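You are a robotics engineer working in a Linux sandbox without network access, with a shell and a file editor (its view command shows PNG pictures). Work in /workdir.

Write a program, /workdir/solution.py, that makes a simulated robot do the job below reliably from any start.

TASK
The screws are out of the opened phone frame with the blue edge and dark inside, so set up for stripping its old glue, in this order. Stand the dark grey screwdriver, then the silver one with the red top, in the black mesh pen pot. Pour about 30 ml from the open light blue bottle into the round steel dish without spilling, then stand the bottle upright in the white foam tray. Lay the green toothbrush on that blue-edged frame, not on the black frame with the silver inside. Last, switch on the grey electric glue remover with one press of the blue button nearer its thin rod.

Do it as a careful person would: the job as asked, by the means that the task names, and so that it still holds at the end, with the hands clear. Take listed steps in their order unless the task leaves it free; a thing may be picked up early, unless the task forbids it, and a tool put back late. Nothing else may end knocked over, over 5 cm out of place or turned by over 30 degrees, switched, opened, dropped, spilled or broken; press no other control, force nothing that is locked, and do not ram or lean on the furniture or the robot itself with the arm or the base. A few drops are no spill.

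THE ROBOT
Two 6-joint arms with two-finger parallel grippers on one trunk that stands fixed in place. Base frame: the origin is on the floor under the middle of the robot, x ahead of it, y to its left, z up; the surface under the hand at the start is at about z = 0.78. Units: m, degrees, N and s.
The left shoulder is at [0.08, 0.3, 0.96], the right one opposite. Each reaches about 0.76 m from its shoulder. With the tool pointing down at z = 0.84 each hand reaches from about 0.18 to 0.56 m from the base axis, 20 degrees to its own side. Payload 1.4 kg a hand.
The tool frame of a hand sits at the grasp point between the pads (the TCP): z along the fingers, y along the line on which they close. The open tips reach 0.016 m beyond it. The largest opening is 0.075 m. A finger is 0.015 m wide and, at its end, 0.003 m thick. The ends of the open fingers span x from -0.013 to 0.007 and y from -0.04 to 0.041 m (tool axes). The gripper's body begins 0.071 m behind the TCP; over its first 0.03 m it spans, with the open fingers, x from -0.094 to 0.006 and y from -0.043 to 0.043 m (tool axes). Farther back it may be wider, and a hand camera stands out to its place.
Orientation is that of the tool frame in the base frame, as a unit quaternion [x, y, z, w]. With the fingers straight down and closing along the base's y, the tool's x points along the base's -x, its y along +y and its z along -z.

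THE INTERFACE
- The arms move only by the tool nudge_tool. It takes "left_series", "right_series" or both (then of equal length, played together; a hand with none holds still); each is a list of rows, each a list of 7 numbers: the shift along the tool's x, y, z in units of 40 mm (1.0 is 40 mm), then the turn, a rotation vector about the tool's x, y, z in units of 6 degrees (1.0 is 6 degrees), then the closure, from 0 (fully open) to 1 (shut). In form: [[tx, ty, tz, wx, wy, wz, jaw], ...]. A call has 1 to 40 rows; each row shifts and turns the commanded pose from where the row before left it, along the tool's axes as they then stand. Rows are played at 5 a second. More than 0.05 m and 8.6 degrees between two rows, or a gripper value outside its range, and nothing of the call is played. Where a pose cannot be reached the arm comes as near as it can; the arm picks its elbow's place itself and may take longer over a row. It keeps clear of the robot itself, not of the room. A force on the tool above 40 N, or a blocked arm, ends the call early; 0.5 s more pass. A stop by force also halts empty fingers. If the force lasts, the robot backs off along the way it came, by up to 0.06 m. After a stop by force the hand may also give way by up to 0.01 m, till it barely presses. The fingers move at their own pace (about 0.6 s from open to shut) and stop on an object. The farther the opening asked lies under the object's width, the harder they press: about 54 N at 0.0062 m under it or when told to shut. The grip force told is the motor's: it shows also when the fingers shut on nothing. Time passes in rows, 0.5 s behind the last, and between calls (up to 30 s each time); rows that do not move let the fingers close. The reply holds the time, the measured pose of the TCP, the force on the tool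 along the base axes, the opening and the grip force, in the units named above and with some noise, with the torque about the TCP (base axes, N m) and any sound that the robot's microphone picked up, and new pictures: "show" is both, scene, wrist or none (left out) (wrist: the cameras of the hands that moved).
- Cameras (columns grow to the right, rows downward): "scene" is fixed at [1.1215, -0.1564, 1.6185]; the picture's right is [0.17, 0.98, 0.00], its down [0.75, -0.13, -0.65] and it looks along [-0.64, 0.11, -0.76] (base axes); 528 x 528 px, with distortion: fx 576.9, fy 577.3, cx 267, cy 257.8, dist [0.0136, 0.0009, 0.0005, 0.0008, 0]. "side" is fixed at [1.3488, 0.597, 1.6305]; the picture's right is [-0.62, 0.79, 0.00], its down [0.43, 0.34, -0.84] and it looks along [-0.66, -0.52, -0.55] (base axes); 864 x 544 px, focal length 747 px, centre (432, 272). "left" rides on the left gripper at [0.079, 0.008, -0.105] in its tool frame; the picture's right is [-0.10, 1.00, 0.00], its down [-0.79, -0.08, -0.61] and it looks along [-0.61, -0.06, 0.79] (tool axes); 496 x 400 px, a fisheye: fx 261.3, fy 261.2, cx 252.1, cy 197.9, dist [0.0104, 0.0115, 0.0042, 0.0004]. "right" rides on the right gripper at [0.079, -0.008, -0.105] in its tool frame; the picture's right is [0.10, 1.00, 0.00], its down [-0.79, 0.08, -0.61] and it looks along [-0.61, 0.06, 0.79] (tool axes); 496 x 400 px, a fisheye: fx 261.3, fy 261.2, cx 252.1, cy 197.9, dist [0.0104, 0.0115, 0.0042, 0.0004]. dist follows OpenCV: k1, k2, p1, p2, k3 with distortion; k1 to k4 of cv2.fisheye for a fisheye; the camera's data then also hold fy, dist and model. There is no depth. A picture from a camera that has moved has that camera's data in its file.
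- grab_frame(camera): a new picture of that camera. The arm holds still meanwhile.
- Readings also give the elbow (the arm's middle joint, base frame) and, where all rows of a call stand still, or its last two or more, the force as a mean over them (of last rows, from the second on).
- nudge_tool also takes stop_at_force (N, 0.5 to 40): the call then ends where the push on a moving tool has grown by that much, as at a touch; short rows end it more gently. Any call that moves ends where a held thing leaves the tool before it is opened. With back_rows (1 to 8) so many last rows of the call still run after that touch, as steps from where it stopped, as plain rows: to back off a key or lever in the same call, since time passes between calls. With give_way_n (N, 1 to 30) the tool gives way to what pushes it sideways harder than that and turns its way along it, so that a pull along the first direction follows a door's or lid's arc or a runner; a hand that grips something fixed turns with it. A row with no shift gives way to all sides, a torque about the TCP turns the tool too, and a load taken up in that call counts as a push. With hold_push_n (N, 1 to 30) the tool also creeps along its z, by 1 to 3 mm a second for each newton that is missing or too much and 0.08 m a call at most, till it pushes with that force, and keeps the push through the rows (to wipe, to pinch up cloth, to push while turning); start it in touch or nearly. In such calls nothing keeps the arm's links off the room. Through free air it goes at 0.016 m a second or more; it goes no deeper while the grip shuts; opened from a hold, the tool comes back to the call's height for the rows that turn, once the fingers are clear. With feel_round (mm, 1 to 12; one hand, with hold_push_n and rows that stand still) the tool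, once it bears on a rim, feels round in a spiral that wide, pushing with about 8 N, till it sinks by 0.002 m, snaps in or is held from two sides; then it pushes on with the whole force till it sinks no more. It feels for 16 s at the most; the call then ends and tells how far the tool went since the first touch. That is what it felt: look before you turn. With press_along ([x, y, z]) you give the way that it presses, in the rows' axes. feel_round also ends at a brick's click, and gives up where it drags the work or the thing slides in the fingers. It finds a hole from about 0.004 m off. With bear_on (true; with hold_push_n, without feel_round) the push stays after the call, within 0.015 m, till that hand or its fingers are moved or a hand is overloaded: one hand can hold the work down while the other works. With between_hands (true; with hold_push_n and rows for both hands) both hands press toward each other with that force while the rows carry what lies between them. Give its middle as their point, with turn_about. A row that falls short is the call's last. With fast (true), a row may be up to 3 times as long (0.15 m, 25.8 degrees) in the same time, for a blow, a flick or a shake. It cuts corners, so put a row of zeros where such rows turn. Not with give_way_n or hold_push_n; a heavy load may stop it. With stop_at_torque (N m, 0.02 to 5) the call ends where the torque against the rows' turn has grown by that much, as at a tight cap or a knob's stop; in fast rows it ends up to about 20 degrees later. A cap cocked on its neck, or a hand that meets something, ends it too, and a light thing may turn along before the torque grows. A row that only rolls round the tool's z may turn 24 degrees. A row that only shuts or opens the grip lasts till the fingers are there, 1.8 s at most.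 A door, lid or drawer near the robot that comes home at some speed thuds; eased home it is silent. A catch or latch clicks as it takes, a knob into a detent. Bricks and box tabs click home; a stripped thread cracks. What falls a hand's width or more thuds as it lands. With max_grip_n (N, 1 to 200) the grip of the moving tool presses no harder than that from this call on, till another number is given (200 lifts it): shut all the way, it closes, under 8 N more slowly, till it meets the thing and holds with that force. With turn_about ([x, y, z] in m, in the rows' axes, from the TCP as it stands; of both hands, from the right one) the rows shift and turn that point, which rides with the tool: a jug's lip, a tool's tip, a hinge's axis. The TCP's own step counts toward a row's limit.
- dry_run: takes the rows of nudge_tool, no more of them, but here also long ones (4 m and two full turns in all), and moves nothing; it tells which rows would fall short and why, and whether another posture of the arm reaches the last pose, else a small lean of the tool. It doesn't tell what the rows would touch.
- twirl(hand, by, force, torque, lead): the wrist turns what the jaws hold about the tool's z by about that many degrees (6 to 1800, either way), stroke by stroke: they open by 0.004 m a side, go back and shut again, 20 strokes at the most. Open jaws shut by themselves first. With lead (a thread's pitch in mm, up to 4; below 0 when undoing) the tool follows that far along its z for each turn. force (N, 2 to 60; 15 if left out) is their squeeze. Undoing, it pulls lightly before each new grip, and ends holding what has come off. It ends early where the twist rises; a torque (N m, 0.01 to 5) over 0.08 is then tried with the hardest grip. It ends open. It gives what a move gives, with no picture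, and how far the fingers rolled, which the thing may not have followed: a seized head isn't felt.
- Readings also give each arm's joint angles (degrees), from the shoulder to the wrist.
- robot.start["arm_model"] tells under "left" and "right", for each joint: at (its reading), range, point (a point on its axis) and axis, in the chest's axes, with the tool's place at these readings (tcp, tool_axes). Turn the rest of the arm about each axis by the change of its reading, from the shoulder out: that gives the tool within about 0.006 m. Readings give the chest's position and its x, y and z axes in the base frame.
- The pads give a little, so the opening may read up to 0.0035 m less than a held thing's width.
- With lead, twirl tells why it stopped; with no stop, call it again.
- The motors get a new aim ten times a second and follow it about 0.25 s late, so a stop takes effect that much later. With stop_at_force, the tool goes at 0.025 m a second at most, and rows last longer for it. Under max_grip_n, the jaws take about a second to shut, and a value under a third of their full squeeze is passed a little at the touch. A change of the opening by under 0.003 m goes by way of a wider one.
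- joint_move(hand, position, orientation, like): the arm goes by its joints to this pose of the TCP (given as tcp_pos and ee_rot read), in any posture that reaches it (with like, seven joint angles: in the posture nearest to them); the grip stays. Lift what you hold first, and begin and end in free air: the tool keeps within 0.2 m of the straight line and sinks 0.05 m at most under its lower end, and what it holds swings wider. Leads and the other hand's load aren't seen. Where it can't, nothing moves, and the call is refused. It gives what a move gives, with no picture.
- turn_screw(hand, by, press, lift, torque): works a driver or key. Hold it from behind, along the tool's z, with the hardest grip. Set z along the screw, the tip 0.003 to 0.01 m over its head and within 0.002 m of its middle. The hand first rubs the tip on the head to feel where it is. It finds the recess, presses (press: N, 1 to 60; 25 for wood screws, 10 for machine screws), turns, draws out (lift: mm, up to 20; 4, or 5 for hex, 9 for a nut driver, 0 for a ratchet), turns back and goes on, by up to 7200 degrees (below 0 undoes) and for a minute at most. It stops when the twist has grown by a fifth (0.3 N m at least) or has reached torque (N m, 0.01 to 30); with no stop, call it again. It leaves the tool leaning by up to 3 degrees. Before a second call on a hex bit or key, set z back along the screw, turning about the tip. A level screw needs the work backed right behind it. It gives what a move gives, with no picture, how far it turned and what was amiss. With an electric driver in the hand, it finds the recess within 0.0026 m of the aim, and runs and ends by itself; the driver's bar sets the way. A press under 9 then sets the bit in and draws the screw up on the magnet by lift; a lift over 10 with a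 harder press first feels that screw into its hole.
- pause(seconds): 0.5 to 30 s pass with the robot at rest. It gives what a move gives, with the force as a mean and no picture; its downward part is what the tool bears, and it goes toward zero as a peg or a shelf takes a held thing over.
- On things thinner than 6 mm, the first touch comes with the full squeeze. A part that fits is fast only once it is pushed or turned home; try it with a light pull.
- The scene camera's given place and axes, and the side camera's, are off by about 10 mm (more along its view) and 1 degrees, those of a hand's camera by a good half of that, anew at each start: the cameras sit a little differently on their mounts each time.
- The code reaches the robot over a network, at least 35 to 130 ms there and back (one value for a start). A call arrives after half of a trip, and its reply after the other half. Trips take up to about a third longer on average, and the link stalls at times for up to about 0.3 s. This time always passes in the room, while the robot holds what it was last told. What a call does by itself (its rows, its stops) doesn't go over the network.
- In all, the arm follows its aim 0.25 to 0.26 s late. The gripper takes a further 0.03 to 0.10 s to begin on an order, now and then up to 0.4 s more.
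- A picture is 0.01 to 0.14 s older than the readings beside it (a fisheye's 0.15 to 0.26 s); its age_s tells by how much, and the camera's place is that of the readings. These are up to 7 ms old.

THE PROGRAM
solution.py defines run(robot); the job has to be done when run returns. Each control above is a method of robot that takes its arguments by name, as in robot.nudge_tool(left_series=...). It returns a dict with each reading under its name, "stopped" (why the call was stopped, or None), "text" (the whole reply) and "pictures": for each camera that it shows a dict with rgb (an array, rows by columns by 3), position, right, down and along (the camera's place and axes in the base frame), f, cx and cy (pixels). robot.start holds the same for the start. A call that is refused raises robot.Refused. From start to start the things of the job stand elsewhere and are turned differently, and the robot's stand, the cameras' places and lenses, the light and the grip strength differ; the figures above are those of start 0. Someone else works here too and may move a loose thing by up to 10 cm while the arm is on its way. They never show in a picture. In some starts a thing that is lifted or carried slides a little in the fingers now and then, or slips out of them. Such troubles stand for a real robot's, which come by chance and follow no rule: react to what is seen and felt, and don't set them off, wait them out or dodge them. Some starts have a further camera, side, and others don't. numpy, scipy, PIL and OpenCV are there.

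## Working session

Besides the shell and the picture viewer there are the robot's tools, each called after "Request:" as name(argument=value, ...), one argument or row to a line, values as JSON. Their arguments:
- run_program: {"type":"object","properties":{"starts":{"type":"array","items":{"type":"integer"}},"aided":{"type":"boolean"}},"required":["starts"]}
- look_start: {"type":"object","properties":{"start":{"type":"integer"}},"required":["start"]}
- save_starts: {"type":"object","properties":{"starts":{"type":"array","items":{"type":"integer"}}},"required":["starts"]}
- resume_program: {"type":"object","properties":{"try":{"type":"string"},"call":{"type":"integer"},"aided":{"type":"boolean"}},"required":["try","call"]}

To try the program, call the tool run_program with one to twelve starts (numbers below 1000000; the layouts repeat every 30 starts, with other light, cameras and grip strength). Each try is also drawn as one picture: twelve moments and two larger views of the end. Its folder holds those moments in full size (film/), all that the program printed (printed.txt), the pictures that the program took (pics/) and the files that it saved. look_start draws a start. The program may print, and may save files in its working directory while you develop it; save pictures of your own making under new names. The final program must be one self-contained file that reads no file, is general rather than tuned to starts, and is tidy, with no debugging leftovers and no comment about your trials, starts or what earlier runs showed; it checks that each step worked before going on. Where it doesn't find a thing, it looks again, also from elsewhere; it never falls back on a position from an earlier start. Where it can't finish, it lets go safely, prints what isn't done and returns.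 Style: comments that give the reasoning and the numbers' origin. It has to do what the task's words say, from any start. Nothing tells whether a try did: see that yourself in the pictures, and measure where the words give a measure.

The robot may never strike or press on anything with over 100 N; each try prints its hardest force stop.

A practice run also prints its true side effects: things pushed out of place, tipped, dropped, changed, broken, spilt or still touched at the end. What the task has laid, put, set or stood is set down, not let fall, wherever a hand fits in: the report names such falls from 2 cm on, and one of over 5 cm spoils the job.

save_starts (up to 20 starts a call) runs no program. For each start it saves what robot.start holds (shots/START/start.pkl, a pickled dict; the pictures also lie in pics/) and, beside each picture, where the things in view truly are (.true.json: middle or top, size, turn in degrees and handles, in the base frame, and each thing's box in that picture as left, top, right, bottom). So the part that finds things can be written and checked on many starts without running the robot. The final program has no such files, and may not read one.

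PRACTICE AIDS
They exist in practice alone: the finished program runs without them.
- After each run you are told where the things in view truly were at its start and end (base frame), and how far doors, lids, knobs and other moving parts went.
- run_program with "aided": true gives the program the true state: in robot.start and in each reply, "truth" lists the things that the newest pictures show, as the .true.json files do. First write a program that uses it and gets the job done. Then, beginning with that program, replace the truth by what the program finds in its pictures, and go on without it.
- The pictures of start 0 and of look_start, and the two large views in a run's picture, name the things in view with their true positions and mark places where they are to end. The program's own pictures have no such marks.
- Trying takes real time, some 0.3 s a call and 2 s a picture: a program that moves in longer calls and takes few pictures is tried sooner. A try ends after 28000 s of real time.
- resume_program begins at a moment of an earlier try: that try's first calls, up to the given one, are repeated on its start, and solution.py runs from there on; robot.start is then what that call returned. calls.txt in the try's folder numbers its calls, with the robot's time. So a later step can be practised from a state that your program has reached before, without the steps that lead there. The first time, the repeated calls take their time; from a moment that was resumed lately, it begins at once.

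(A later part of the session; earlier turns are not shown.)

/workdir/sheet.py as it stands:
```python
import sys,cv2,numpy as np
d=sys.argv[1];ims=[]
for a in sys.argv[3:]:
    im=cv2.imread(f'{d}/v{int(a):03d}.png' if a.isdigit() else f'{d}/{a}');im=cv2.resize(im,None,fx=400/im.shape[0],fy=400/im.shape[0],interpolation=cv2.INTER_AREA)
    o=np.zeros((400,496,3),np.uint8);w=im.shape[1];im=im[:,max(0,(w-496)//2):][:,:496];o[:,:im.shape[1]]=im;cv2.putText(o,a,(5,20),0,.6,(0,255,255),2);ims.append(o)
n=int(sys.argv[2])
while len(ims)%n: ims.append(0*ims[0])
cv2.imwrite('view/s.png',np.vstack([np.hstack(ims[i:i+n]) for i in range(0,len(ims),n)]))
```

Request:
run_program(
  starts=[75,97,90,93,94,98,100,107],
)

```text
start 75: the program ran to its end; ended at 711 s after 352 calls; force stops 0; side effects: none; picture: runs/031_start75/film.png
truly, at the start (base frame, m): grey precision screwdriver middle [0.395, -0.163, 0.787], turned 80.0 degrees; pen pot middle [0.296, -0.272, 0.829], turned -20.0 degrees; silver precision screwdriver middle [0.528, -0.158, 0.786], turned 167.0 degrees; alcohol bottle middle [0.252, -0.626, 0.841], turned -44.0 degrees; steel screw dish middle [0.332, -0.573, 0.792], turned -135.0 degrees; foam screen tray top [0.283, -0.735, 0.784], turned -135.0 degrees; cleaning toothbrush middle [0.492, -0.255, 0.786], turned -101.0 degrees; blue phone frame middle [0.224, -0.406, 0.786], turned -169.0 degrees; glue remover power button middle [0.163, -0.471, 0.806], slid to -0.0 (shut 0.0, open 0.002); work mat middle [0.225, -0.424, 0.781], turned -135.0 degrees; grey screwdriver swivel top middle [0.385, -0.222, 0.789], turned to -0.0 degrees (shut 0.0, open 360.0); electric glue remover middle [0.139, -0.449, 0.793], turned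 -42.0 degrees; glue remover rod middle [0.216, -0.517, 0.794], turned to 0.0 degrees (shut 0.0, open 360.0); tweezers spring leg middle [0.353, -0.489, 0.785], turned to -0.0 degrees (shut 0.0, open 3.0); steel tweezers middle [0.356, -0.488, 0.781], turned -164.0 degrees; orange rubber band middle [0.44, -0.409, 0.782]
truly, at the end (base frame, m): grey precision screwdriver middle [0.291, -0.268, 0.829], turned 128.0 degrees; pen pot middle [0.296, -0.272, 0.829], turned -20.0 degrees; silver precision screwdriver middle [0.306, -0.266, 0.838], turned 130.0 degrees; alcohol bottle middle [0.275, -0.753, 0.845], turned 75.0 degrees; steel screw dish middle [0.332, -0.573, 0.792], turned -135.0 degrees; foam screen tray top [0.283, -0.735, 0.784], turned -135.0 degrees; cleaning toothbrush middle [0.219, -0.402, 0.795], turned -73.0 degrees; blue phone frame middle [0.223, -0.406, 0.786], turned -168.0 degrees; glue remover power button middle [0.163, -0.471, 0.806], slid to -0.0 (shut 0.0, open 0.002); silver screwdriver swivel top middle [0.33, -0.295, 0.895], turned to -4.9 degrees (shut 0.0, open 360.0); grey screwdriver swivel top middle [0.311, -0.293, 0.879], turned to -3.6 degrees (shut 0.0, open 360.0); work mat middle [0.225, -0.424, 0.781], turned -135.0 degrees; electric glue remover middle [0.139, -0.449, 0.793], turned -42.0 degrees; glue remover rod middle [0.215, -0.517, 0.794], turned to 26812.4 degrees (shut 0.0, open 360.0); tweezers spring leg middle [0.353, -0.489, 0.785], turned to -0.0 degrees (shut 0.0, open 3.0); orange rubber band middle [0.44, -0.409, 0.782]
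truly, parts that move: glue remover power button slides from 0 (shut) to 2 (open) mm: -0 at the start, -0 to 1.5 on the way, -0 at the end; grey screwdriver swivel top turns from 0 (shut) to 360 (open) degrees: -0 at the start, -3.6 to 1.4 on the way, -3.6 at the end; glue remover rod turns from 0 (shut) to 360 (open) degrees: 0 at the start, 0 to 26812.4 on the way, 26812.4 at the end; tweezers spring leg turns from 0 (shut) to 3 (open) degrees: -0 at the start, -0 to -0 on the way, -0 at the end; screen heater dial turns from 0 (shut) to 180 (open) degrees: 0 at the start, 0 to 0 on the way, 0 at the end; silver screwdriver swivel top turns from 0 (shut) to 360 (open) degrees: -0 at the start, -8.7 to -0 on the way, -4.9 at the end; screen heater switch turns from -9 (shut) to 9 (open) degrees: -9 at the start, -9 to -9 on the way, -9 at the end; glue remover speed button slides from 0 (shut) to 2 (open) mm: -0 at the start, -0 to -0 on the way, -0 at the end
The dish holds about 29 ml.
Done: get to know the bench
Done: find the things
Done: stand the dark grey screwdriver in the pen pot
Done: stand the silver screwdriver in the pen pot
Done: pour 30 ml into the steel dish
Done: stand the bottle in the foam tray
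Done: lay the toothbrush on the blue-edged frame
Done: switch on the glue remover

start 97: the program ran to its end; ended at 640 s after 338 calls; force stops 0; side effects: none; picture: runs/031_start97/film.png
truly, at the start (base frame, m): grey precision screwdriver middle [0.395, 0.164, 0.787], turned 125.0 degrees; pen pot middle [0.384, 0.047, 0.829], turned 98.0 degrees; silver precision screwdriver middle [0.486, 0.262, 0.786], turned -148.0 degrees; alcohol bottle middle [0.631, -0.287, 0.841], turned -166.0 degrees; steel screw dish middle [0.64, -0.17, 0.792], turned -90.0 degrees; foam screen tray top [0.72, -0.32, 0.784], turned -90.0 degrees; cleaning toothbrush middle [0.528, 0.168, 0.786], turned -56.0 degrees; blue phone frame middle [0.448, -0.13, 0.786], turned -123.0 degrees; glue remover power button middle [0.454, -0.221, 0.807], slid to -0.0 (shut 0.0, open 0.002); glue remover speed button middle [0.413, -0.223, 0.807], slid to -0.0 (shut 0.0, open 0.002); electric glue remover middle [0.421, -0.223, 0.794], turned 3.0 degrees; black phone frame middle [0.433, -0.394, 0.784], turned -90.0 degrees; screen glue tube middle [0.517, 0.316, 0.79], turned -138.0 degrees; peeled screen film middle [0.511, -0.313, 0.78], its own corners [[0.436, -0.267, 0.78], [0.428, -0.333, 0.78], [0.588, -0.365, 0.78], [0.591, -0.293, 0.781]], 100% lying open; phone middle [0.445, 0.41, 0.784], turned -82.0 degrees; glue remover rod middle [0.524, -0.217, 0.794], turned to 0.0 degrees (shut 0.0, open 360.0)
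truly, at the end (base frame, m): grey precision screwdriver middle [0.395, 0.049, 0.832], turned -177.0 degrees; pen pot middle [0.385, 0.047, 0.829], turned 98.0 degrees; silver precision screwdriver middle [0.385, 0.06, 0.838], turned -173.0 degrees; alcohol bottle middle [0.718, -0.291, 0.845], turned 137.0 degrees; steel screw dish middle [0.64, -0.17, 0.792], turned -90.0 degrees; foam screen tray top [0.72, -0.32, 0.784], turned -90.0 degrees; cleaning toothbrush middle [0.448, -0.131, 0.795], turned -31.0 degrees; blue phone frame middle [0.448, -0.13, 0.786], turned -123.0 degrees; glue remover power button middle [0.454, -0.221, 0.807], slid to -0.0 (shut 0.0, open 0.002); contact cleaner spray button middle [0.446, -0.497, 1.021], slid to -0.0 (shut 0.0, open 0.002); glue remover speed button middle [0.413, -0.223, 0.807], slid to -0.0 (shut 0.0, open 0.002); contact cleaner can middle [0.446, -0.497, 0.896], turned 154.0 degrees; electric glue remover middle [0.421, -0.222, 0.794], turned 3.0 degrees; silver screwdriver swivel top middle [0.422, 0.065, 0.896], turned to -5.0 degrees (shut 0.0, open 360.0); black phone frame middle [0.433, -0.394, 0.784], turned -90.0 degrees; grey screwdriver swivel top middle [0.42, 0.051, 0.886], turned to -3.4 degrees (shut 0.0, open 360.0)
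truly, parts that move: glue remover power button slides from 0 (shut) to 2 (open) mm: -0 at the start, -0 to 1.4 on the way, -0 at the end; glue remover speed button slides from 0 (shut) to 2 (open) mm: -0 at the start, -0 to -0 on the way, -0 at the end; glue remover rod turns from 0 (shut) to 360 (open) degrees: 0 at the start, 0 to 23488.1 on the way, 23488.1 at the end; contact cleaner spray button slides from 0 (shut) to 2 (open) mm: -0 at the start, -0 to -0 on the way, -0 at the end; grey screwdriver swivel top turns from 0 (shut) to 360 (open) degrees: -0 at the start, -5.3 to 0.4 on the way, -3.4 at the end; screen heater dial turns from 0 (shut) to 180 (open) degrees: 0 at the start, 0 to 0 on the way, 0 at the end; tweezers spring leg turns from 0 (shut) to 3 (open) degrees: -0 at the start, -0 to -0 on the way, -0 at the end; silver screwdriver swivel top turns from 0 (shut) to 360 (open) degrees: -0 at the start, -5 to -0 on the way, -5 at the end
Could not stand the dark grey screwdriver in the pen pot: the left arm did not finish its move (stopped in row 1 (left hand): the held thing left the tool; the commanded pose is now the measured one).
The dish holds about 32 ml.
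Done: get to know the bench
Done: find the things
Done: stand the dark grey screwdriver in the pen pot
Done: stand the silver screwdriver in the pen pot
Done: pour 30 ml into the steel dish
Done: stand the bottle in the foam tray
Done: lay the toothbrush on the blue-edged frame
Done: switch on the glue remover

start 90: the program ran to its end; ended at 604 s after 325 calls; force stops 0; side effects: none; picture: runs/031_start90/film.png
truly, at the start (base frame, m): grey precision screwdriver middle [0.395, 0.164, 0.787], turned 125.0 degrees; pen pot middle [0.47, 0.026, 0.829], turned 82.0 degrees; silver precision screwdriver middle [0.486, 0.262, 0.786], turned -148.0 degrees; alcohol bottle middle [0.619, -0.291, 0.841], turned -57.0 degrees; steel screw dish middle [0.64, -0.17, 0.792], turned -90.0 degrees; foam screen tray top [0.72, -0.32, 0.784], turned -90.0 degrees; cleaning toothbrush middle [0.528, 0.168, 0.786], turned -56.0 degrees; blue phone frame middle [0.448, -0.13, 0.786], turned -123.0 degrees; glue remover power button middle [0.454, -0.221, 0.807], slid to -0.0 (shut 0.0, open 0.002); glue remover speed button middle [0.413, -0.223, 0.807], slid to -0.0 (shut 0.0, open 0.002); electric glue remover middle [0.421, -0.223, 0.794], turned 3.0 degrees; black phone frame middle [0.433, -0.394, 0.784], turned -90.0 degrees; screen glue tube middle [0.517, 0.316, 0.79], turned -138.0 degrees; phone middle [0.445, 0.41, 0.784], turned -82.0 degrees; peeled screen film middle [0.511, -0.313, 0.78], its own corners [[0.436, -0.267, 0.78], [0.428, -0.333, 0.78], [0.588, -0.365, 0.78], [0.591, -0.293, 0.781]], 100% lying open; silver screwdriver swivel top middle [0.544, 0.297, 0.789], turned to -0.0 degrees (shut 0.0, open 360.0)
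truly, at the end (base frame, m): grey precision screwdriver middle [0.469, 0.016, 0.832], turned 99.0 degrees; pen pot middle [0.471, 0.025, 0.829], turned 82.0 degrees; silver precision screwdriver middle [0.48, 0.02, 0.844], turned 64.0 degrees; alcohol bottle middle [0.72, -0.298, 0.845], turned -52.0 degrees; steel screw dish middle [0.64, -0.17, 0.792], turned -90.0 degrees; foam screen tray top [0.72, -0.32, 0.784], turned -90.0 degrees; cleaning toothbrush middle [0.451, -0.131, 0.795], turned -36.0 degrees; blue phone frame middle [0.448, -0.13, 0.786], turned -123.0 degrees; glue remover power button middle [0.454, -0.221, 0.807], slid to -0.0 (shut 0.0, open 0.002); contact cleaner spray button middle [0.446, -0.497, 1.021], slid to -0.0 (shut 0.0, open 0.002); contact cleaner can middle [0.446, -0.497, 0.896], turned 154.0 degrees; glue remover speed button middle [0.413, -0.223, 0.807], slid to -0.0 (shut 0.0, open 0.002); electric glue remover middle [0.421, -0.222, 0.794], turned 3.0 degrees; black phone frame middle [0.433, -0.394, 0.784], turned -90.0 degrees; phone middle [0.445, 0.41, 0.784], turned -82.0 degrees; screen glue tube middle [0.515, 0.318, 0.79], turned -139.0 degrees
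truly, parts that move: glue remover power button slides from 0 (shut) to 2 (open) mm: -0 at the start, -0 to 1.1 on the way, -0 at the end; glue remover speed button slides from 0 (shut) to 2 (open) mm: -0 at the start, -0 to -0 on the way, -0 at the end; silver screwdriver swivel top turns from 0 (shut) to 360 (open) degrees: -0 at the start, -2.2 to -0 on the way, -2.1 at the end; glue remover rod turns from 0 (shut) to 360 (open) degrees: 0 at the start, 0 to 25255.6 on the way, 25255.6 at the end; contact cleaner spray button slides from 0 (shut) to 2 (open) mm: -0 at the start, -0 to -0 on the way, -0 at the end; grey screwdriver swivel top turns from 0 (shut) to 360 (open) degrees: -0 at the start, -1.2 to 0.3 on the way, 0.3 at the end; screen heater dial turns from 0 (shut) to 180 (open) degrees: 0 at the start, 0 to 0 on the way, 0 at the end; screen heater switch turns from -9 (shut) to 9 (open) degrees: -9 at the start, -9 to -9 on the way, -9 at the end
The dish holds about 35 ml.
Done: get to know the bench
Done: find the things
Done: stand the dark grey screwdriver in the pen pot
Done: stand the silver screwdriver in the pen pot
Done: pour 30 ml into the steel dish
Done: stand the bottle in the foam tray
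Done: lay the toothbrush on the blue-edged frame
Done: switch on the glue remover

start 93: the program ran to its end; ended at 620 s after 322 calls; force stops 0; side effects: none; picture: runs/031_start93/film.png
truly, at the start (base frame, m): grey precision screwdriver middle [0.395, 0.164, 0.787], turned 125.0 degrees; pen pot middle [0.391, 0.036, 0.829], turned -45.0 degrees; silver precision screwdriver middle [0.486, 0.262, 0.786], turned -148.0 degrees; alcohol bottle middle [0.614, -0.279, 0.841], turned 88.0 degrees; steel screw dish middle [0.64, -0.17, 0.792], turned -90.0 degrees; foam screen tray top [0.72, -0.32, 0.784], turned -90.0 degrees; cleaning toothbrush middle [0.528, 0.168, 0.786], turned -56.0 degrees; blue phone frame middle [0.448, -0.13, 0.786], turned -123.0 degrees; glue remover power button middle [0.454, -0.221, 0.807], slid to -0.0 (shut 0.0, open 0.002); glue remover speed button middle [0.413, -0.223, 0.807], slid to -0.0 (shut 0.0, open 0.002); electric glue remover middle [0.421, -0.223, 0.794], turned 3.0 degrees; black phone frame middle [0.433, -0.394, 0.784], turned -90.0 degrees; screen glue tube middle [0.517, 0.316, 0.79], turned -138.0 degrees; phone middle [0.445, 0.41, 0.784], turned -82.0 degrees; peeled screen film middle [0.511, -0.313, 0.78], its own corners [[0.436, -0.267, 0.78], [0.428, -0.333, 0.78], [0.588, -0.365, 0.78], [0.591, -0.293, 0.781]], 100% lying open; glue remover rod middle [0.524, -0.217, 0.794], turned to 0.0 degrees (shut 0.0, open 360.0)
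truly, at the end (base frame, m): grey precision screwdriver middle [0.391, 0.042, 0.829], turned 108.0 degrees; pen pot middle [0.391, 0.035, 0.829], turned -45.0 degrees; silver precision screwdriver middle [0.379, 0.029, 0.838], turned 111.0 degrees; alcohol bottle middle [0.718, -0.293, 0.845], turned 0.0 degrees; steel screw dish middle [0.64, -0.17, 0.792], turned -90.0 degrees; foam screen tray top [0.72, -0.32, 0.784], turned -90.0 degrees; cleaning toothbrush middle [0.44, -0.13, 0.795], turned -28.0 degrees; blue phone frame middle [0.448, -0.13, 0.786], turned -123.0 degrees; glue remover power button middle [0.454, -0.221, 0.807], slid to -0.0 (shut 0.0, open 0.002); contact cleaner spray button middle [0.446, -0.497, 1.021], slid to -0.0 (shut 0.0, open 0.002); glue remover speed button middle [0.413, -0.223, 0.807], slid to -0.0 (shut 0.0, open 0.002); contact cleaner can middle [0.446, -0.497, 0.896], turned 154.0 degrees; electric glue remover middle [0.421, -0.223, 0.794], turned 3.0 degrees; black phone frame middle [0.433, -0.394, 0.784], turned -90.0 degrees; silver screwdriver swivel top middle [0.392, -0.006, 0.896], turned to -3.0 degrees (shut 0.0, open 360.0); phone middle [0.445, 0.41, 0.784], turned -82.0 degrees
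truly, parts that move: glue remover power button slides from 0 (shut) to 2 (open) mm: -0 at the start, -0 to 1.5 on the way, -0 at the end; glue remover speed button slides from 0 (shut) to 2 (open) mm: -0 at the start, -0 to -0 on the way, -0 at the end; glue remover rod turns from 0 (shut) to 360 (open) degrees: 0 at the start, 0 to 30454.5 on the way, 30454.5 at the end; contact cleaner spray button slides from 0 (shut) to 2 (open) mm: -0 at the start, -0 to -0 on the way, -0 at the end; grey screwdriver swivel top turns from 0 (shut) to 360 (open) degrees: -0 at the start, -2.7 to 7.8 on the way, 7.8 at the end; screen heater dial turns from 0 (shut) to 180 (open) degrees: 0 at the start, 0 to 0 on the way, 0 at the end; screen heater switch turns from -9 (shut) to 9 (open) degrees: -9 at the start, -9 to -9 on the way, -9 at the end; silver screwdriver swivel top turns from 0 (shut) to 360 (open) degrees: -0 at the start, -3.3 to -0 on the way, -3 at the end
The dish holds about 33 ml.
Done: get to know the bench
Done: find the things
Done: stand the dark grey screwdriver in the pen pot
Done: stand the silver screwdriver in the pen pot
Done: pour 30 ml into the steel dish
Done: stand the bottle in the foam tray
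Done: lay the toothbrush on the blue-edged frame
Done: switch on the glue remover

start 94: the program ran to its end; ended at 590 s after 297 calls; force stops 0; side effects: none; picture: runs/031_start94/film.png
truly, at the start (base frame, m): grey precision screwdriver middle [0.395, 0.164, 0.787], turned 125.0 degrees; pen pot middle [0.493, 0.009, 0.829], turned 177.0 degrees; silver precision screwdriver middle [0.486, 0.262, 0.786], turned -148.0 degrees; alcohol bottle middle [0.624, -0.26, 0.841], turned -180.0 degrees; steel screw dish middle [0.64, -0.17, 0.792], turned -90.0 degrees; foam screen tray top [0.72, -0.32, 0.784], turned -90.0 degrees; cleaning toothbrush middle [0.528, 0.168, 0.786], turned -56.0 degrees; blue phone frame middle [0.448, -0.13, 0.786], turned -123.0 degrees; glue remover power button middle [0.454, -0.221, 0.807], slid to -0.0 (shut 0.0, open 0.002); glue remover speed button middle [0.413, -0.223, 0.807], slid to -0.0 (shut 0.0, open 0.002); electric glue remover middle [0.421, -0.223, 0.794], turned 3.0 degrees; black phone frame middle [0.433, -0.394, 0.784], turned -90.0 degrees; screen glue tube middle [0.517, 0.316, 0.79], turned -138.0 degrees; phone middle [0.445, 0.41, 0.784], turned -82.0 degrees; peeled screen film middle [0.511, -0.313, 0.78], its own corners [[0.436, -0.267, 0.78], [0.428, -0.333, 0.78], [0.588, -0.365, 0.78], [0.591, -0.293, 0.781]], 100% lying open; silver screwdriver swivel top middle [0.544, 0.297, 0.789], turned to -0.0 degrees (shut 0.0, open 360.0)
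truly, at the end (base frame, m): grey precision screwdriver middle [0.486, 0.008, 0.829], turned 173.0 degrees; pen pot middle [0.494, 0.009, 0.829], turned 177.0 degrees; silver precision screwdriver middle [0.497, 0.021, 0.838], turned 171.0 degrees; alcohol bottle middle [0.713, -0.326, 0.845], turned 170.0 degrees; steel screw dish middle [0.64, -0.17, 0.792], turned -90.0 degrees; foam screen tray top [0.72, -0.32, 0.784], turned -90.0 degrees; cleaning toothbrush middle [0.449, -0.132, 0.795], turned -37.0 degrees; blue phone frame middle [0.448, -0.13, 0.786], turned -123.0 degrees; glue remover power button middle [0.454, -0.221, 0.807], slid to -0.0 (shut 0.0, open 0.002); contact cleaner spray button middle [0.446, -0.497, 1.021], slid to -0.0 (shut 0.0, open 0.002); contact cleaner can middle [0.446, -0.497, 0.896], turned 154.0 degrees; glue remover speed button middle [0.413, -0.223, 0.807], slid to -0.0 (shut 0.0, open 0.002); electric glue remover middle [0.421, -0.223, 0.794], turned 3.0 degrees; black phone frame middle [0.433, -0.394, 0.784], turned -90.0 degrees; phone middle [0.445, 0.41, 0.784], turned -82.0 degrees; screen glue tube middle [0.515, 0.318, 0.79], turned -139.0 degrees
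truly, parts that move: glue remover power button slides from 0 (shut) to 2 (open) mm: -0 at the start, -0 to 1.1 on the way, -0 at the end; glue remover speed button slides from 0 (shut) to 2 (open) mm: -0 at the start, -0 to -0 on the way, -0 at the end; silver screwdriver swivel top turns from 0 (shut) to 360 (open) degrees: -0 at the start, -2.1 to -0 on the way, -1.5 at the end; glue remover rod turns from 0 (shut) to 360 (open) degrees: 0 at the start, 0 to 24677.1 on the way, 24677.1 at the end; contact cleaner spray button slides from 0 (shut) to 2 (open) mm: -0 at the start, -0 to -0 on the way, -0 at the end; grey screwdriver swivel top turns from 0 (shut) to 360 (open) degrees: -0 at the start, -3.6 to -0 on the way, -3.6 at the end; screen heater switch turns from -9 (shut) to 9 (open) degrees: -9 at the start, -9 to -9 on the way, -9 at the end; screen heater dial turns from 0 (shut) to 180 (open) degrees: 0 at the start, 0 to 0 on the way, 0 at the end
The dish holds about 29 ml.
Done: get to know the bench
Done: find the things
Done: stand the dark grey screwdriver in the pen pot
Done: stand the silver screwdriver in the pen pot
Done: pour 30 ml into the steel dish
Done: stand the bottle in the foam tray
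Done: lay the toothbrush on the blue-edged frame
Done: switch on the glue remover

start 98: the program ran to its end; ended at 557 s after 301 calls; force stops 0; side effects: none; picture: runs/031_start98/film.png
truly, at the start (base frame, m): grey precision screwdriver middle [0.395, 0.164, 0.787], turned 125.0 degrees; pen pot middle [0.466, 0.009, 0.829], turned 8.0 degrees; silver precision screwdriver middle [0.486, 0.262, 0.786], turned -148.0 degrees; alcohol bottle middle [0.614, -0.291, 0.841], turned 3.0 degrees; steel screw dish middle [0.64, -0.17, 0.792], turned -90.0 degrees; foam screen tray top [0.72, -0.32, 0.784], turned -90.0 degrees; cleaning toothbrush middle [0.528, 0.168, 0.786], turned -56.0 degrees; blue phone frame middle [0.448, -0.13, 0.786], turned -123.0 degrees; glue remover power button middle [0.454, -0.221, 0.807], slid to -0.0 (shut 0.0, open 0.002); glue remover speed button middle [0.413, -0.223, 0.807], slid to -0.0 (shut 0.0, open 0.002); electric glue remover middle [0.421, -0.223, 0.794], turned 3.0 degrees; black phone frame middle [0.433, -0.394, 0.784], turned -90.0 degrees; screen glue tube middle [0.517, 0.316, 0.79], turned -138.0 degrees; peeled screen film middle [0.511, -0.313, 0.78], its own corners [[0.436, -0.267, 0.78], [0.428, -0.333, 0.78], [0.588, -0.365, 0.78], [0.591, -0.293, 0.781]], 100% lying open; phone middle [0.445, 0.41, 0.784], turned -82.0 degrees; silver screwdriver swivel top middle [0.544, 0.297, 0.789], turned to -0.0 degrees (shut 0.0, open 360.0)
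truly, at the end (base frame, m): grey precision screwdriver middle [0.508, 0.053, 0.829], turned -159.0 degrees; pen pot middle [0.517, 0.05, 0.829], turned 6.0 degrees; silver precision screwdriver middle [0.528, 0.038, 0.838], turned -142.0 degrees; alcohol bottle middle [0.718, -0.292, 0.845], turned 35.0 degrees; steel screw dish middle [0.64, -0.17, 0.792], turned -90.0 degrees; foam screen tray top [0.72, -0.32, 0.784], turned -90.0 degrees; cleaning toothbrush middle [0.451, -0.131, 0.795], turned -37.0 degrees; blue phone frame middle [0.448, -0.13, 0.786], turned -123.0 degrees; glue remover power button middle [0.454, -0.221, 0.807], slid to -0.0 (shut 0.0, open 0.002); contact cleaner spray button middle [0.446, -0.497, 1.021], slid to -0.0 (shut 0.0, open 0.002); contact cleaner can middle [0.446, -0.497, 0.896], turned 154.0 degrees; glue remover speed button middle [0.413, -0.223, 0.807], slid to -0.0 (shut 0.0, open 0.002); electric glue remover middle [0.421, -0.222, 0.794], turned 3.0 degrees; black phone frame middle [0.433, -0.394, 0.784], turned -90.0 degrees; phone middle [0.445, 0.41, 0.784], turned -82.0 degrees; screen glue tube middle [0.516, 0.317, 0.79], turned -138.0 degrees
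truly, parts that move: glue remover power button slides from 0 (shut) to 2 (open) mm: -0 at the start, -0 to 1.5 on the way, -0 at the end; glue remover speed button slides from 0 (shut) to 2 (open) mm: -0 at the start, -0 to -0 on the way, -0 at the end; silver screwdriver swivel top turns from 0 (shut) to 360 (open) degrees: -0 at the start, -6 to -0 on the way, -6 at the end; glue remover rod turns from 0 (shut) to 360 (open) degrees: 0 at the start, 0 to 29397.6 on the way, 29397.6 at the end; contact cleaner spray button slides from 0 (shut) to 2 (open) mm: -0 at the start, -0 to -0 on the way, -0 at the end; grey screwdriver swivel top turns from 0 (shut) to 360 (open) degrees: -0 at the start, -1.2 to 1.1 on the way, 1.1 at the end; tweezers spring leg turns from 0 (shut) to 3 (open) degrees: -0 at the start, -0 to -0 on the way, -0 at the end; screen heater dial turns from 0 (shut) to 180 (open) degrees: 0 at the start, 0 to 0 on the way, 0 at the end
The dish holds about 29 ml.
Done: get to know the bench
Done: find the things
Done: stand the dark grey screwdriver in the pen pot
Done: stand the silver screwdriver in the pen pot
Done: pour 30 ml into the steel dish
Done: stand the bottle in the foam tray
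Done: lay the toothbrush on the blue-edged frame
Done: switch on the glue remover

start 100: the program ran to its end; ended at 572 s after 274 calls; force stops 0; side effects: none; picture: runs/031_start100/film.png
truly, at the start (base frame, m): grey precision screwdriver middle [0.395, 0.214, 0.787], turned 125.0 degrees; pen pot middle [0.464, 0.07, 0.829], turned 83.0 degrees; silver precision screwdriver middle [0.486, 0.312, 0.786], turned -148.0 degrees; alcohol bottle middle [0.602, -0.368, 0.841], turned -2.0 degrees; steel screw dish middle [0.64, -0.12, 0.792], turned -90.0 degrees; foam screen tray top [0.72, -0.27, 0.784], turned -90.0 degrees; cleaning toothbrush middle [0.528, 0.218, 0.786], turned -56.0 degrees; blue phone frame middle [0.448, -0.08, 0.786], turned -123.0 degrees; glue remover power button middle [0.454, -0.171, 0.807], slid to -0.0 (shut 0.0, open 0.002); black phone frame middle [0.433, -0.344, 0.784], turned -90.0 degrees; glue remover speed button middle [0.413, -0.173, 0.807], slid to -0.0 (shut 0.0, open 0.002); contact cleaner can middle [0.446, -0.447, 0.896], turned 154.0 degrees; electric glue remover middle [0.421, -0.173, 0.794], turned 3.0 degrees; peeled screen film middle [0.511, -0.263, 0.78], its own corners [[0.436, -0.217, 0.78], [0.428, -0.283, 0.78], [0.588, -0.315, 0.78], [0.591, -0.243, 0.781]], 100% lying open; grey screwdriver swivel top middle [0.429, 0.165, 0.789], turned to -0.0 degrees (shut 0.0, open 360.0); screen glue tube middle [0.517, 0.366, 0.79], turned -138.0 degrees
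truly, at the end (base frame, m): grey precision screwdriver middle [0.46, 0.071, 0.829], turned -164.0 degrees; pen pot middle [0.466, 0.071, 0.829], turned 82.0 degrees; silver precision screwdriver middle [0.463, 0.085, 0.838], turned -161.0 degrees; alcohol bottle middle [0.72, -0.241, 0.845], turned 18.0 degrees; steel screw dish middle [0.64, -0.12, 0.792], turned -90.0 degrees; foam screen tray top [0.72, -0.27, 0.784], turned -90.0 degrees; cleaning toothbrush middle [0.453, -0.084, 0.795], turned -26.0 degrees; blue phone frame middle [0.448, -0.08, 0.786], turned -123.0 degrees; glue remover power button middle [0.454, -0.171, 0.807], slid to -0.0 (shut 0.0, open 0.002); contact cleaner spray button middle [0.446, -0.447, 1.021], slid to -0.0 (shut 0.0, open 0.002); contact cleaner can middle [0.446, -0.447, 0.896], turned 154.0 degrees; glue remover speed button middle [0.413, -0.173, 0.807], slid to -0.0 (shut 0.0, open 0.002); black phone frame middle [0.433, -0.344, 0.784], turned -90.0 degrees; silver screwdriver swivel top middle [0.498, 0.097, 0.896], turned to -1.8 degrees (shut 0.0, open 360.0); electric glue remover middle [0.421, -0.172, 0.794], turned 3.0 degrees; grey screwdriver swivel top middle [0.491, 0.08, 0.879], turned to -0.4 degrees (shut 0.0, open 360.0)
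truly, parts that move: glue remover power button slides from 0 (shut) to 2 (open) mm: -0 at the start, -0 to 1.2 on the way, -0 at the end; glue remover speed button slides from 0 (shut) to 2 (open) mm: -0 at the start, -0 to -0 on the way, -0 at the end; grey screwdriver swivel top turns from 0 (shut) to 360 (open) degrees: -0 at the start, -0.4 to 1.5 on the way, -0.4 at the end; glue remover rod turns from 0 (shut) to 360 (open) degrees: 0 at the start, 0 to 27090.9 on the way, 27090.9 at the end; contact cleaner spray button slides from 0 (shut) to 2 (open) mm: -0 at the start, -0 to -0 on the way, -0 at the end; screen heater switch turns from -9 (shut) to 9 (open) degrees: -9 at the start, -9 to -9 on the way, -9 at the end; screen heater dial turns from 0 (shut) to 180 (open) degrees: 0 at the start, 0 to 0 on the way, 0 at the end; tweezers spring leg turns from 0 (shut) to 3 (open) degrees: -0 at the start, -0 to -0 on the way, -0 at the end
The dish holds about 28 ml.
Done: get to know the bench
Done: find the things
Done: stand the dark grey screwdriver in the pen pot
Done: stand the silver screwdriver in the pen pot
Done: pour 30 ml into the steel dish
Done: stand the bottle in the foam tray
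Done: lay the toothbrush on the blue-edged frame
Done: switch on the glue remover

start 107: the program ran to its end; ended at 1042 s after 529 calls; force stops 0; side effects: none; picture: runs/031_start107/film.png
truly, at the start (base frame, m): grey precision screwdriver middle [0.345, 0.264, 0.787], turned 125.0 degrees; pen pot middle [0.389, 0.121, 0.829], turned 73.0 degrees; silver precision screwdriver middle [0.436, 0.362, 0.786], turned -148.0 degrees; alcohol bottle middle [0.574, -0.158, 0.841], turned -38.0 degrees; steel screw dish middle [0.59, -0.07, 0.792], turned -90.0 degrees; foam screen tray top [0.67, -0.22, 0.784], turned -90.0 degrees; cleaning toothbrush middle [0.478, 0.268, 0.786], turned -56.0 degrees; blue phone frame middle [0.398, -0.03, 0.786], turned -123.0 degrees; glue remover power button middle [0.404, -0.121, 0.807], slid to -0.0 (shut 0.0, open 0.002); alcohol bottle cap middle [0.53, -0.27, 0.788], turned -90.0 degrees; peeled screen film middle [0.461, -0.213, 0.78], its own corners [[0.386, -0.167, 0.78], [0.378, -0.233, 0.78], [0.538, -0.265, 0.78], [0.541, -0.193, 0.781]], 100% lying open; grey screwdriver swivel top middle [0.379, 0.215, 0.789], turned to -0.0 degrees (shut 0.0, open 360.0); opening pick middle [0.593, -0.269, 0.78], turned 60.0 degrees; opening pick middle [0.602, -0.309, 0.78], turned -70.0 degrees; contact cleaner can middle [0.396, -0.397, 0.896], turned 154.0 degrees; black phone frame middle [0.383, -0.294, 0.784], turned -90.0 degrees
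truly, at the end (base frame, m): grey precision screwdriver middle [0.391, 0.111, 0.832], turned 102.0 degrees; pen pot middle [0.389, 0.121, 0.829], turned 72.0 degrees; silver precision screwdriver middle [0.408, 0.119, 0.84], turned 93.0 degrees; alcohol bottle middle [0.681, -0.194, 0.845], turned -86.0 degrees; steel screw dish middle [0.562, -0.081, 0.792], turned -88.0 degrees; foam screen tray top [0.67, -0.22, 0.784], turned -90.0 degrees; cleaning toothbrush middle [0.395, -0.03, 0.795], turned -35.0 degrees; blue phone frame middle [0.398, -0.03, 0.786], turned -123.0 degrees; glue remover power button middle [0.404, -0.121, 0.807], slid to -0.0 (shut 0.0, open 0.002); contact cleaner spray button middle [0.396, -0.397, 1.021], slid to -0.0 (shut 0.0, open 0.002); contact cleaner can middle [0.396, -0.397, 0.896], turned 154.0 degrees; silver screwdriver swivel top middle [0.41, 0.085, 0.899], turned to -6.8 degrees (shut 0.0, open 360.0); grey screwdriver swivel top middle [0.396, 0.086, 0.886], turned to 8.6 degrees (shut 0.0, open 360.0); black phone frame middle [0.383, -0.294, 0.784], turned -90.0 degrees; glue remover speed button middle [0.363, -0.123, 0.807], slid to -0.0 (shut 0.0, open 0.002); electric glue remover middle [0.371, -0.122, 0.794], turned 3.0 degrees
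truly, parts that move: glue remover power button slides from 0 (shut) to 2 (open) mm: -0 at the start, -0 to 1.1 on the way, -0 at the end; grey screwdriver swivel top turns from 0 (shut) to 360 (open) degrees: -0 at the start, -1.5 to 8.6 on the way, 8.6 at the end; contact cleaner spray button slides from 0 (shut) to 2 (open) mm: -0 at the start, -0 to -0 on the way, -0 at the end; glue remover speed button slides from 0 (shut) to 2 (open) mm: -0 at the start, -0 to -0 on the way, -0 at the end; tweezers spring leg turns from 0 (shut) to 3 (open) degrees: -0 at the start, -0 to -0 on the way, -0 at the end; glue remover rod turns from 0 (shut) to 360 (open) degrees: 0 at the start, 0 to 27033.8 on the way, 27033.8 at the end; silver screwdriver swivel top turns from 0 (shut) to 360 (open) degrees: -0 at the start, -6.8 to -0 on the way, -6.8 at the end; screen heater dial turns from 0 (shut) to 180 (open) degrees: 0 at the start, 0 to 0 on the way, 0 at the end
Could not pour 30 ml into the steel dish: the light blue bottle cannot get there as it is held.
The dish holds about 28 ml.
Done: get to know the bench
Done: find the things
Done: stand the dark grey screwdriver in the pen pot
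Done: stand the silver screwdriver in the pen pot
Done: pour 30 ml into the steel dish
Done: stand the bottle in the foam tray
Done: lay the toothbrush on the blue-edged frame
Done: switch on the glue remover
```

```bash
cd /workdir; cp solution.py final_031.py; cp -r src src_031; ls runs/031_start107/film; python3 - <<'E'
import cv2,numpy as np,glob
ims=[]
for s in (75,97,90,93,94,98,100,107):
    f=sorted(glob.glob(f'runs/031_start{s}/film/*'));im=cv2.imread(f[-1]);print(f[-2:],im.shape)
E
```

```text
00_0s.png
01_77s.png
02_163s.png
03_265s.png
04_410s.png
05_525s.png
06_586s.png
07_733s.png
08_818s.png
09_959s.png
10_981s.png
11_1042s.png
['runs/031_start75/film/10_632s.png', 'runs/031_start75/film/11_711s.png'] (400, 640, 3)
['runs/031_start97/film/10_585s.png', 'runs/031_start97/film/11_640s.png'] (400, 640, 3)
['runs/031_start90/film/10_543s.png', 'runs/031_start90/film/11_604s.png'] (400, 640, 3)
['runs/031_start93/film/10_557s.png', 'runs/031_start93/film/11_620s.png'] (400, 640, 3)
['runs/031_start94/film/10_555s.png', 'runs/031_start94/film/11_590s.png'] (400, 640, 3)
['runs/031_start98/film/10_497s.png', 'runs/031_start98/film/11_557s.png'] (400, 640, 3)
['runs/031_start100/film/10_540s.png', 'runs/031_start100/film/11_572s.png'] (400, 640, 3)
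['runs/031_start107/film/10_981s.png', 'runs/031_start107/film/11_1042s.png'] (400, 640, 3)
```

View /workdir/runs/031_start107/film.png

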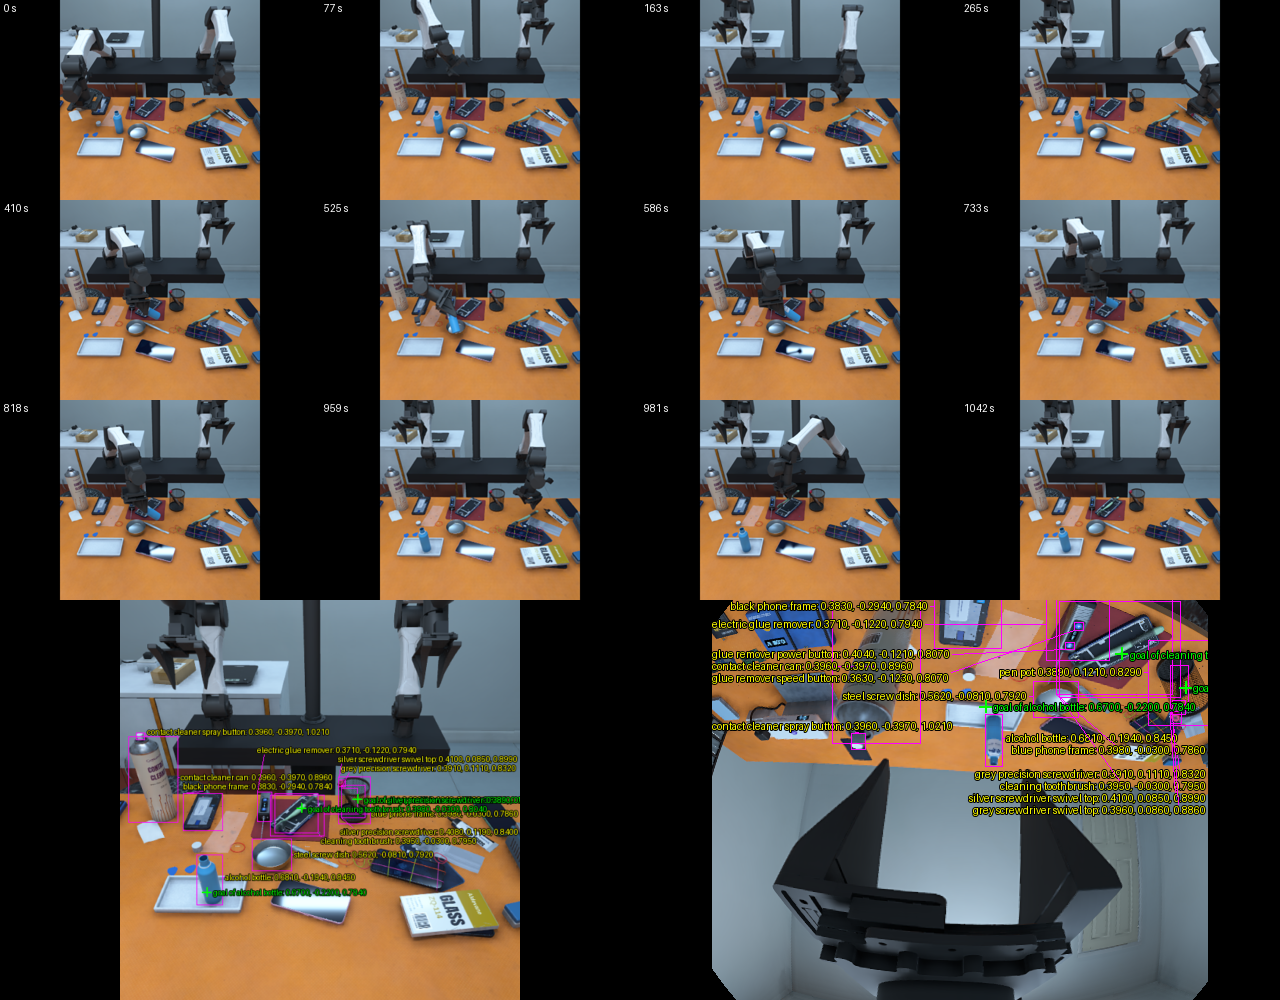

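```bash
cd /workdir; d=runs/031_start107; head -3 $d/calls.txt | cut -c1-200; awk '$0 ~ /stop|lean|held/' $d/calls.txt | head -5 | cut -c1-200; ls $d/pics | grep png | awk -F_ '$1>140 && $1<260' | tr '\n' ' '; python3 - <<'E'
import cv2,numpy as np,glob
fs=[f for f in sorted(glob.glob('runs/031_start107/pics/*_scene.png')) if 130<int(f.split('/')[-1][:3])<300]
ims=[]
for f in fs[:24]:
    im=cv2.imread(f)[230:400,90:300];im=cv2.resize(im,None,fx=1.2,fy=1.2);cv2.putText(im,f.split('/')[-1][:3],(3,15),0,.5,(0,255,255),1);ims.append(im)
while len(ims)%6: ims.append(0*ims[0])
cv2.imwrite('view/s.png',np.vstack([np.hstack(ims[i:i+6]) for i in range(0,len(ims),6)]))
E
```

```text
1 0.2 s dry_run
2 2.5 s nudge_tool
3 2.6 s dry_run
151_left.png 152_scene.png 153_side.png 156_left.png 157_scene.png 158_side.png 159_scene.png 160_side.png 167_left.png 170_left.png 172_left.png 176_right.png 178_right.png 180_right.png 182_right.png 186_right.png 200_right.png 207_right.png 209_right.png 212_right.png 213_scene.png 214_side.png 216_right.png 218_right.png 222_right.png 226_scene.png 227_side.png 231_right.png 233_scene.png 234_side.png 237_right.png 238_scene.png 239_side.png 252_right.png 255_scene.png 256_side.png 258_right.png 259_scene.png 
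```

View /workdir/view/s.png

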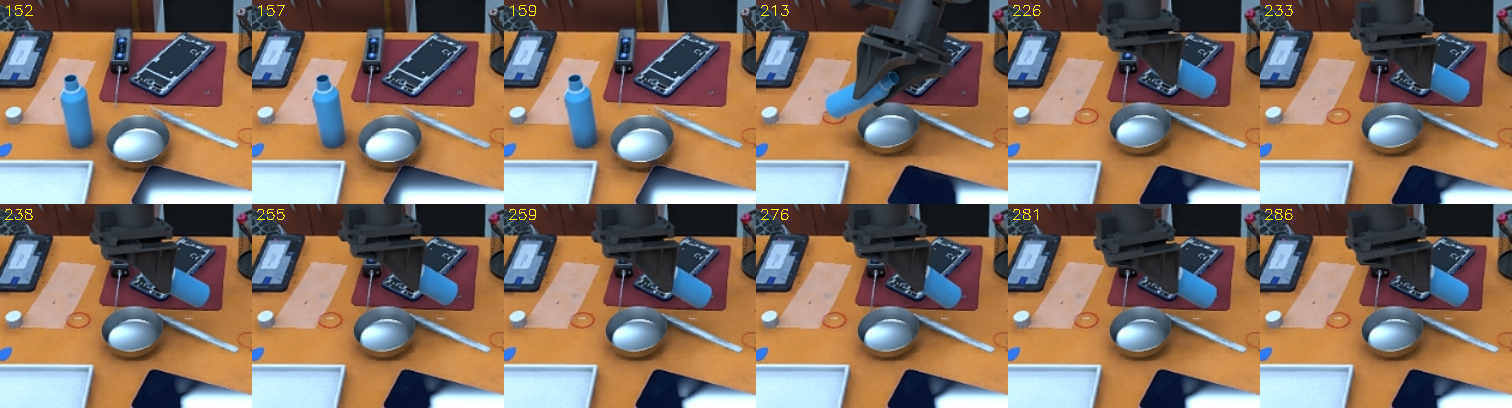

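```bash
cd /workdir; d=runs/031_start107; python3 sheet.py $d 3 pics/182_right.png pics/186_right.png pics/200_right.png pics/207_right.png pics/209_right.png pics/212_right.png; sed -n 196,214p $d/calls.txt | tr '\n' ';'
```

```text
196 399.5 s nudge_tool;197 400.3 s nudge_tool;198 400.4 s grab_frame;199 400.6 s grab_frame;200 401.9 s nudge_tool;201 403.0 s nudge_tool;202 403.8 s nudge_tool;203 404.6 s nudge_tool;204 405.8 s nudge_tool;205 405.9 s grab_frame;206 406.0 s grab_frame;207 407.3 s nudge_tool;208 408.3 s nudge_tool;209 409.1 s nudge_tool;210 409.6 s grab_frame;211 409.7 s grab_frame;212 411.9 s nudge_tool;213 413.9 s nudge_tool;214 414.9 s nudge_tool;
```

View /workdir/view/s.png

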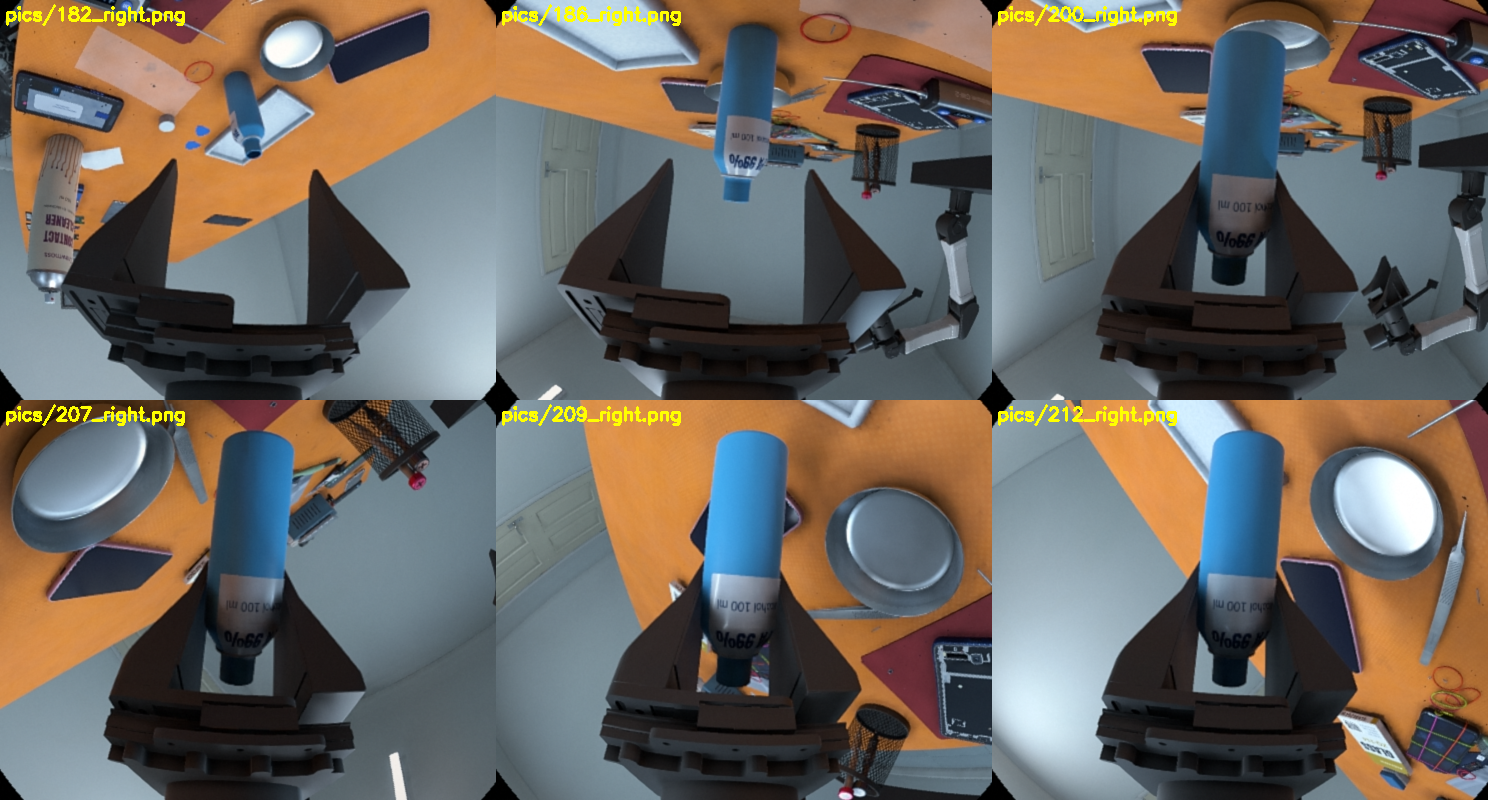

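```bash
cd /workdir; cat > t_mc.py <<'E'
import numpy as np
def sim(policy,slides,r):
    bias=r.normal(0,1.2);sys_=r.normal(0,1.0);V=0;un=0;am=[];last=None;known=0
    for turns in range(20):
        g=V+ (r.normal(0,1.2)+sys_ if V>10 else r.normal(0,2.5)) if turns else 0
        if slides and r.random()<.5: un+=r.uniform(1.5,5)
        if un-known+r.normal(0,.8)>4: known=un+r.normal(0,1)
        am.append(max(g,0));step=policy(am,turns)
        if step is None: return V,turns
        aim=(last-(known-k0)+step) if turns else 83
        # hand tilt in terms of the hold as now believed
        bel=aim+r.uniform(-.25,.15);last,k0=bel,known
        if turns: pass
        true=bel+bias-(un-known)+r.normal(0,.3)
        V=max(V,4.7*(true-84.3))
    return V,20
def old(am,t):
    m=30-am[-1]
    if m<(2.5 if t<9 else 5): return None
    dry=t and am[-1]<am[-2]+1.5
    return min((m+3*dry)/4.6,3.5)
def mk(acc,mode):
    def p(am,t):
        m=30-(am[-1] if 'avg' not in mode or t<1 or am[-1]>am[-2] else (am[-1]+am[-2])/2)
        if m<(acc if t<9 else 5): return None
        dry=t and am[-1]<am[-2]+1.5
        if 'two' in mode: dry=dry and (m>6 or t>1 and am[-1]<am[-3]+1.5)
        return min((m+3*dry)/4.6,3.5)
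    return p
for name,p in [('old',old)]+[(f'{a} {m}',mk(a,m)) for a in (2.5,3,3.5) for m in ('','two','two avg')]:
    s=name.ljust(12)
    for sl in (0,1):
        r=np.random.default_rng(0);o=np.array([sim(p,sl,r) for _ in range(6000)]);e=o[:,0]-30
        s+=' | mean %.1f sd %.1f <25 %.3f >35 %.3f >37.5 %.3f n %.1f'%(e.mean(),e.std(),(e<-5).mean(),(e>5).mean(),(e>7.5).mean(),o[:,1].mean())
    print(s)
E
python3 t_mc.py
```

```text
old          | mean 0.7 sd 2.4 <25 0.003 >35 0.048 >37.5 0.007 n 3.7 | mean -0.3 sd 3.0 <25 0.059 >35 0.041 >37.5 0.006 n 7.2
2.5          | mean 0.7 sd 2.4 <25 0.003 >35 0.048 >37.5 0.007 n 3.7 | mean -0.3 sd 3.0 <25 0.059 >35 0.041 >37.5 0.006 n 7.2
2.5 two      | mean 0.6 sd 2.3 <25 0.003 >35 0.036 >37.5 0.004 n 3.7 | mean -0.4 sd 3.0 <25 0.066 >35 0.038 >37.5 0.005 n 7.2
2.5 two avg  | mean 0.6 sd 2.3 <25 0.003 >35 0.034 >37.5 0.003 n 3.7 | mean -0.5 sd 3.0 <25 0.073 >35 0.032 >37.5 0.004 n 7.3
3            | mean 0.5 sd 2.5 <25 0.006 >35 0.037 >37.5 0.006 n 3.7 | mean -0.5 sd 3.0 <25 0.066 >35 0.036 >37.5 0.007 n 7.2
3 two        | mean 0.4 sd 2.4 <25 0.006 >35 0.031 >37.5 0.003 n 3.7 | mean -0.6 sd 3.0 <25 0.069 >35 0.034 >37.5 0.005 n 7.2
3 two avg    | mean 0.4 sd 2.4 <25 0.006 >35 0.030 >37.5 0.003 n 3.7 | mean -0.7 sd 3.0 <25 0.076 >35 0.030 >37.5 0.004 n 7.2
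3.5          | mean 0.1 sd 2.5 <25 0.012 >35 0.033 >37.5 0.004 n 3.6 | mean -0.6 sd 3.0 <25 0.072 >35 0.034 >37.5 0.005 n 7.0
3.5 two      | mean 0.1 sd 2.5 <25 0.012 >35 0.029 >37.5 0.003 n 3.6 | mean -0.7 sd 3.0 <25 0.073 >35 0.033 >37.5 0.004 n 7.0
3.5 two avg  | mean 0.1 sd 2.5 <25 0.012 >35 0.028 >37.5 0.002 n 3.6 | mean -0.8 sd 3.0 <25 0.079 >35 0.029 >37.5 0.004 n 7.1
```

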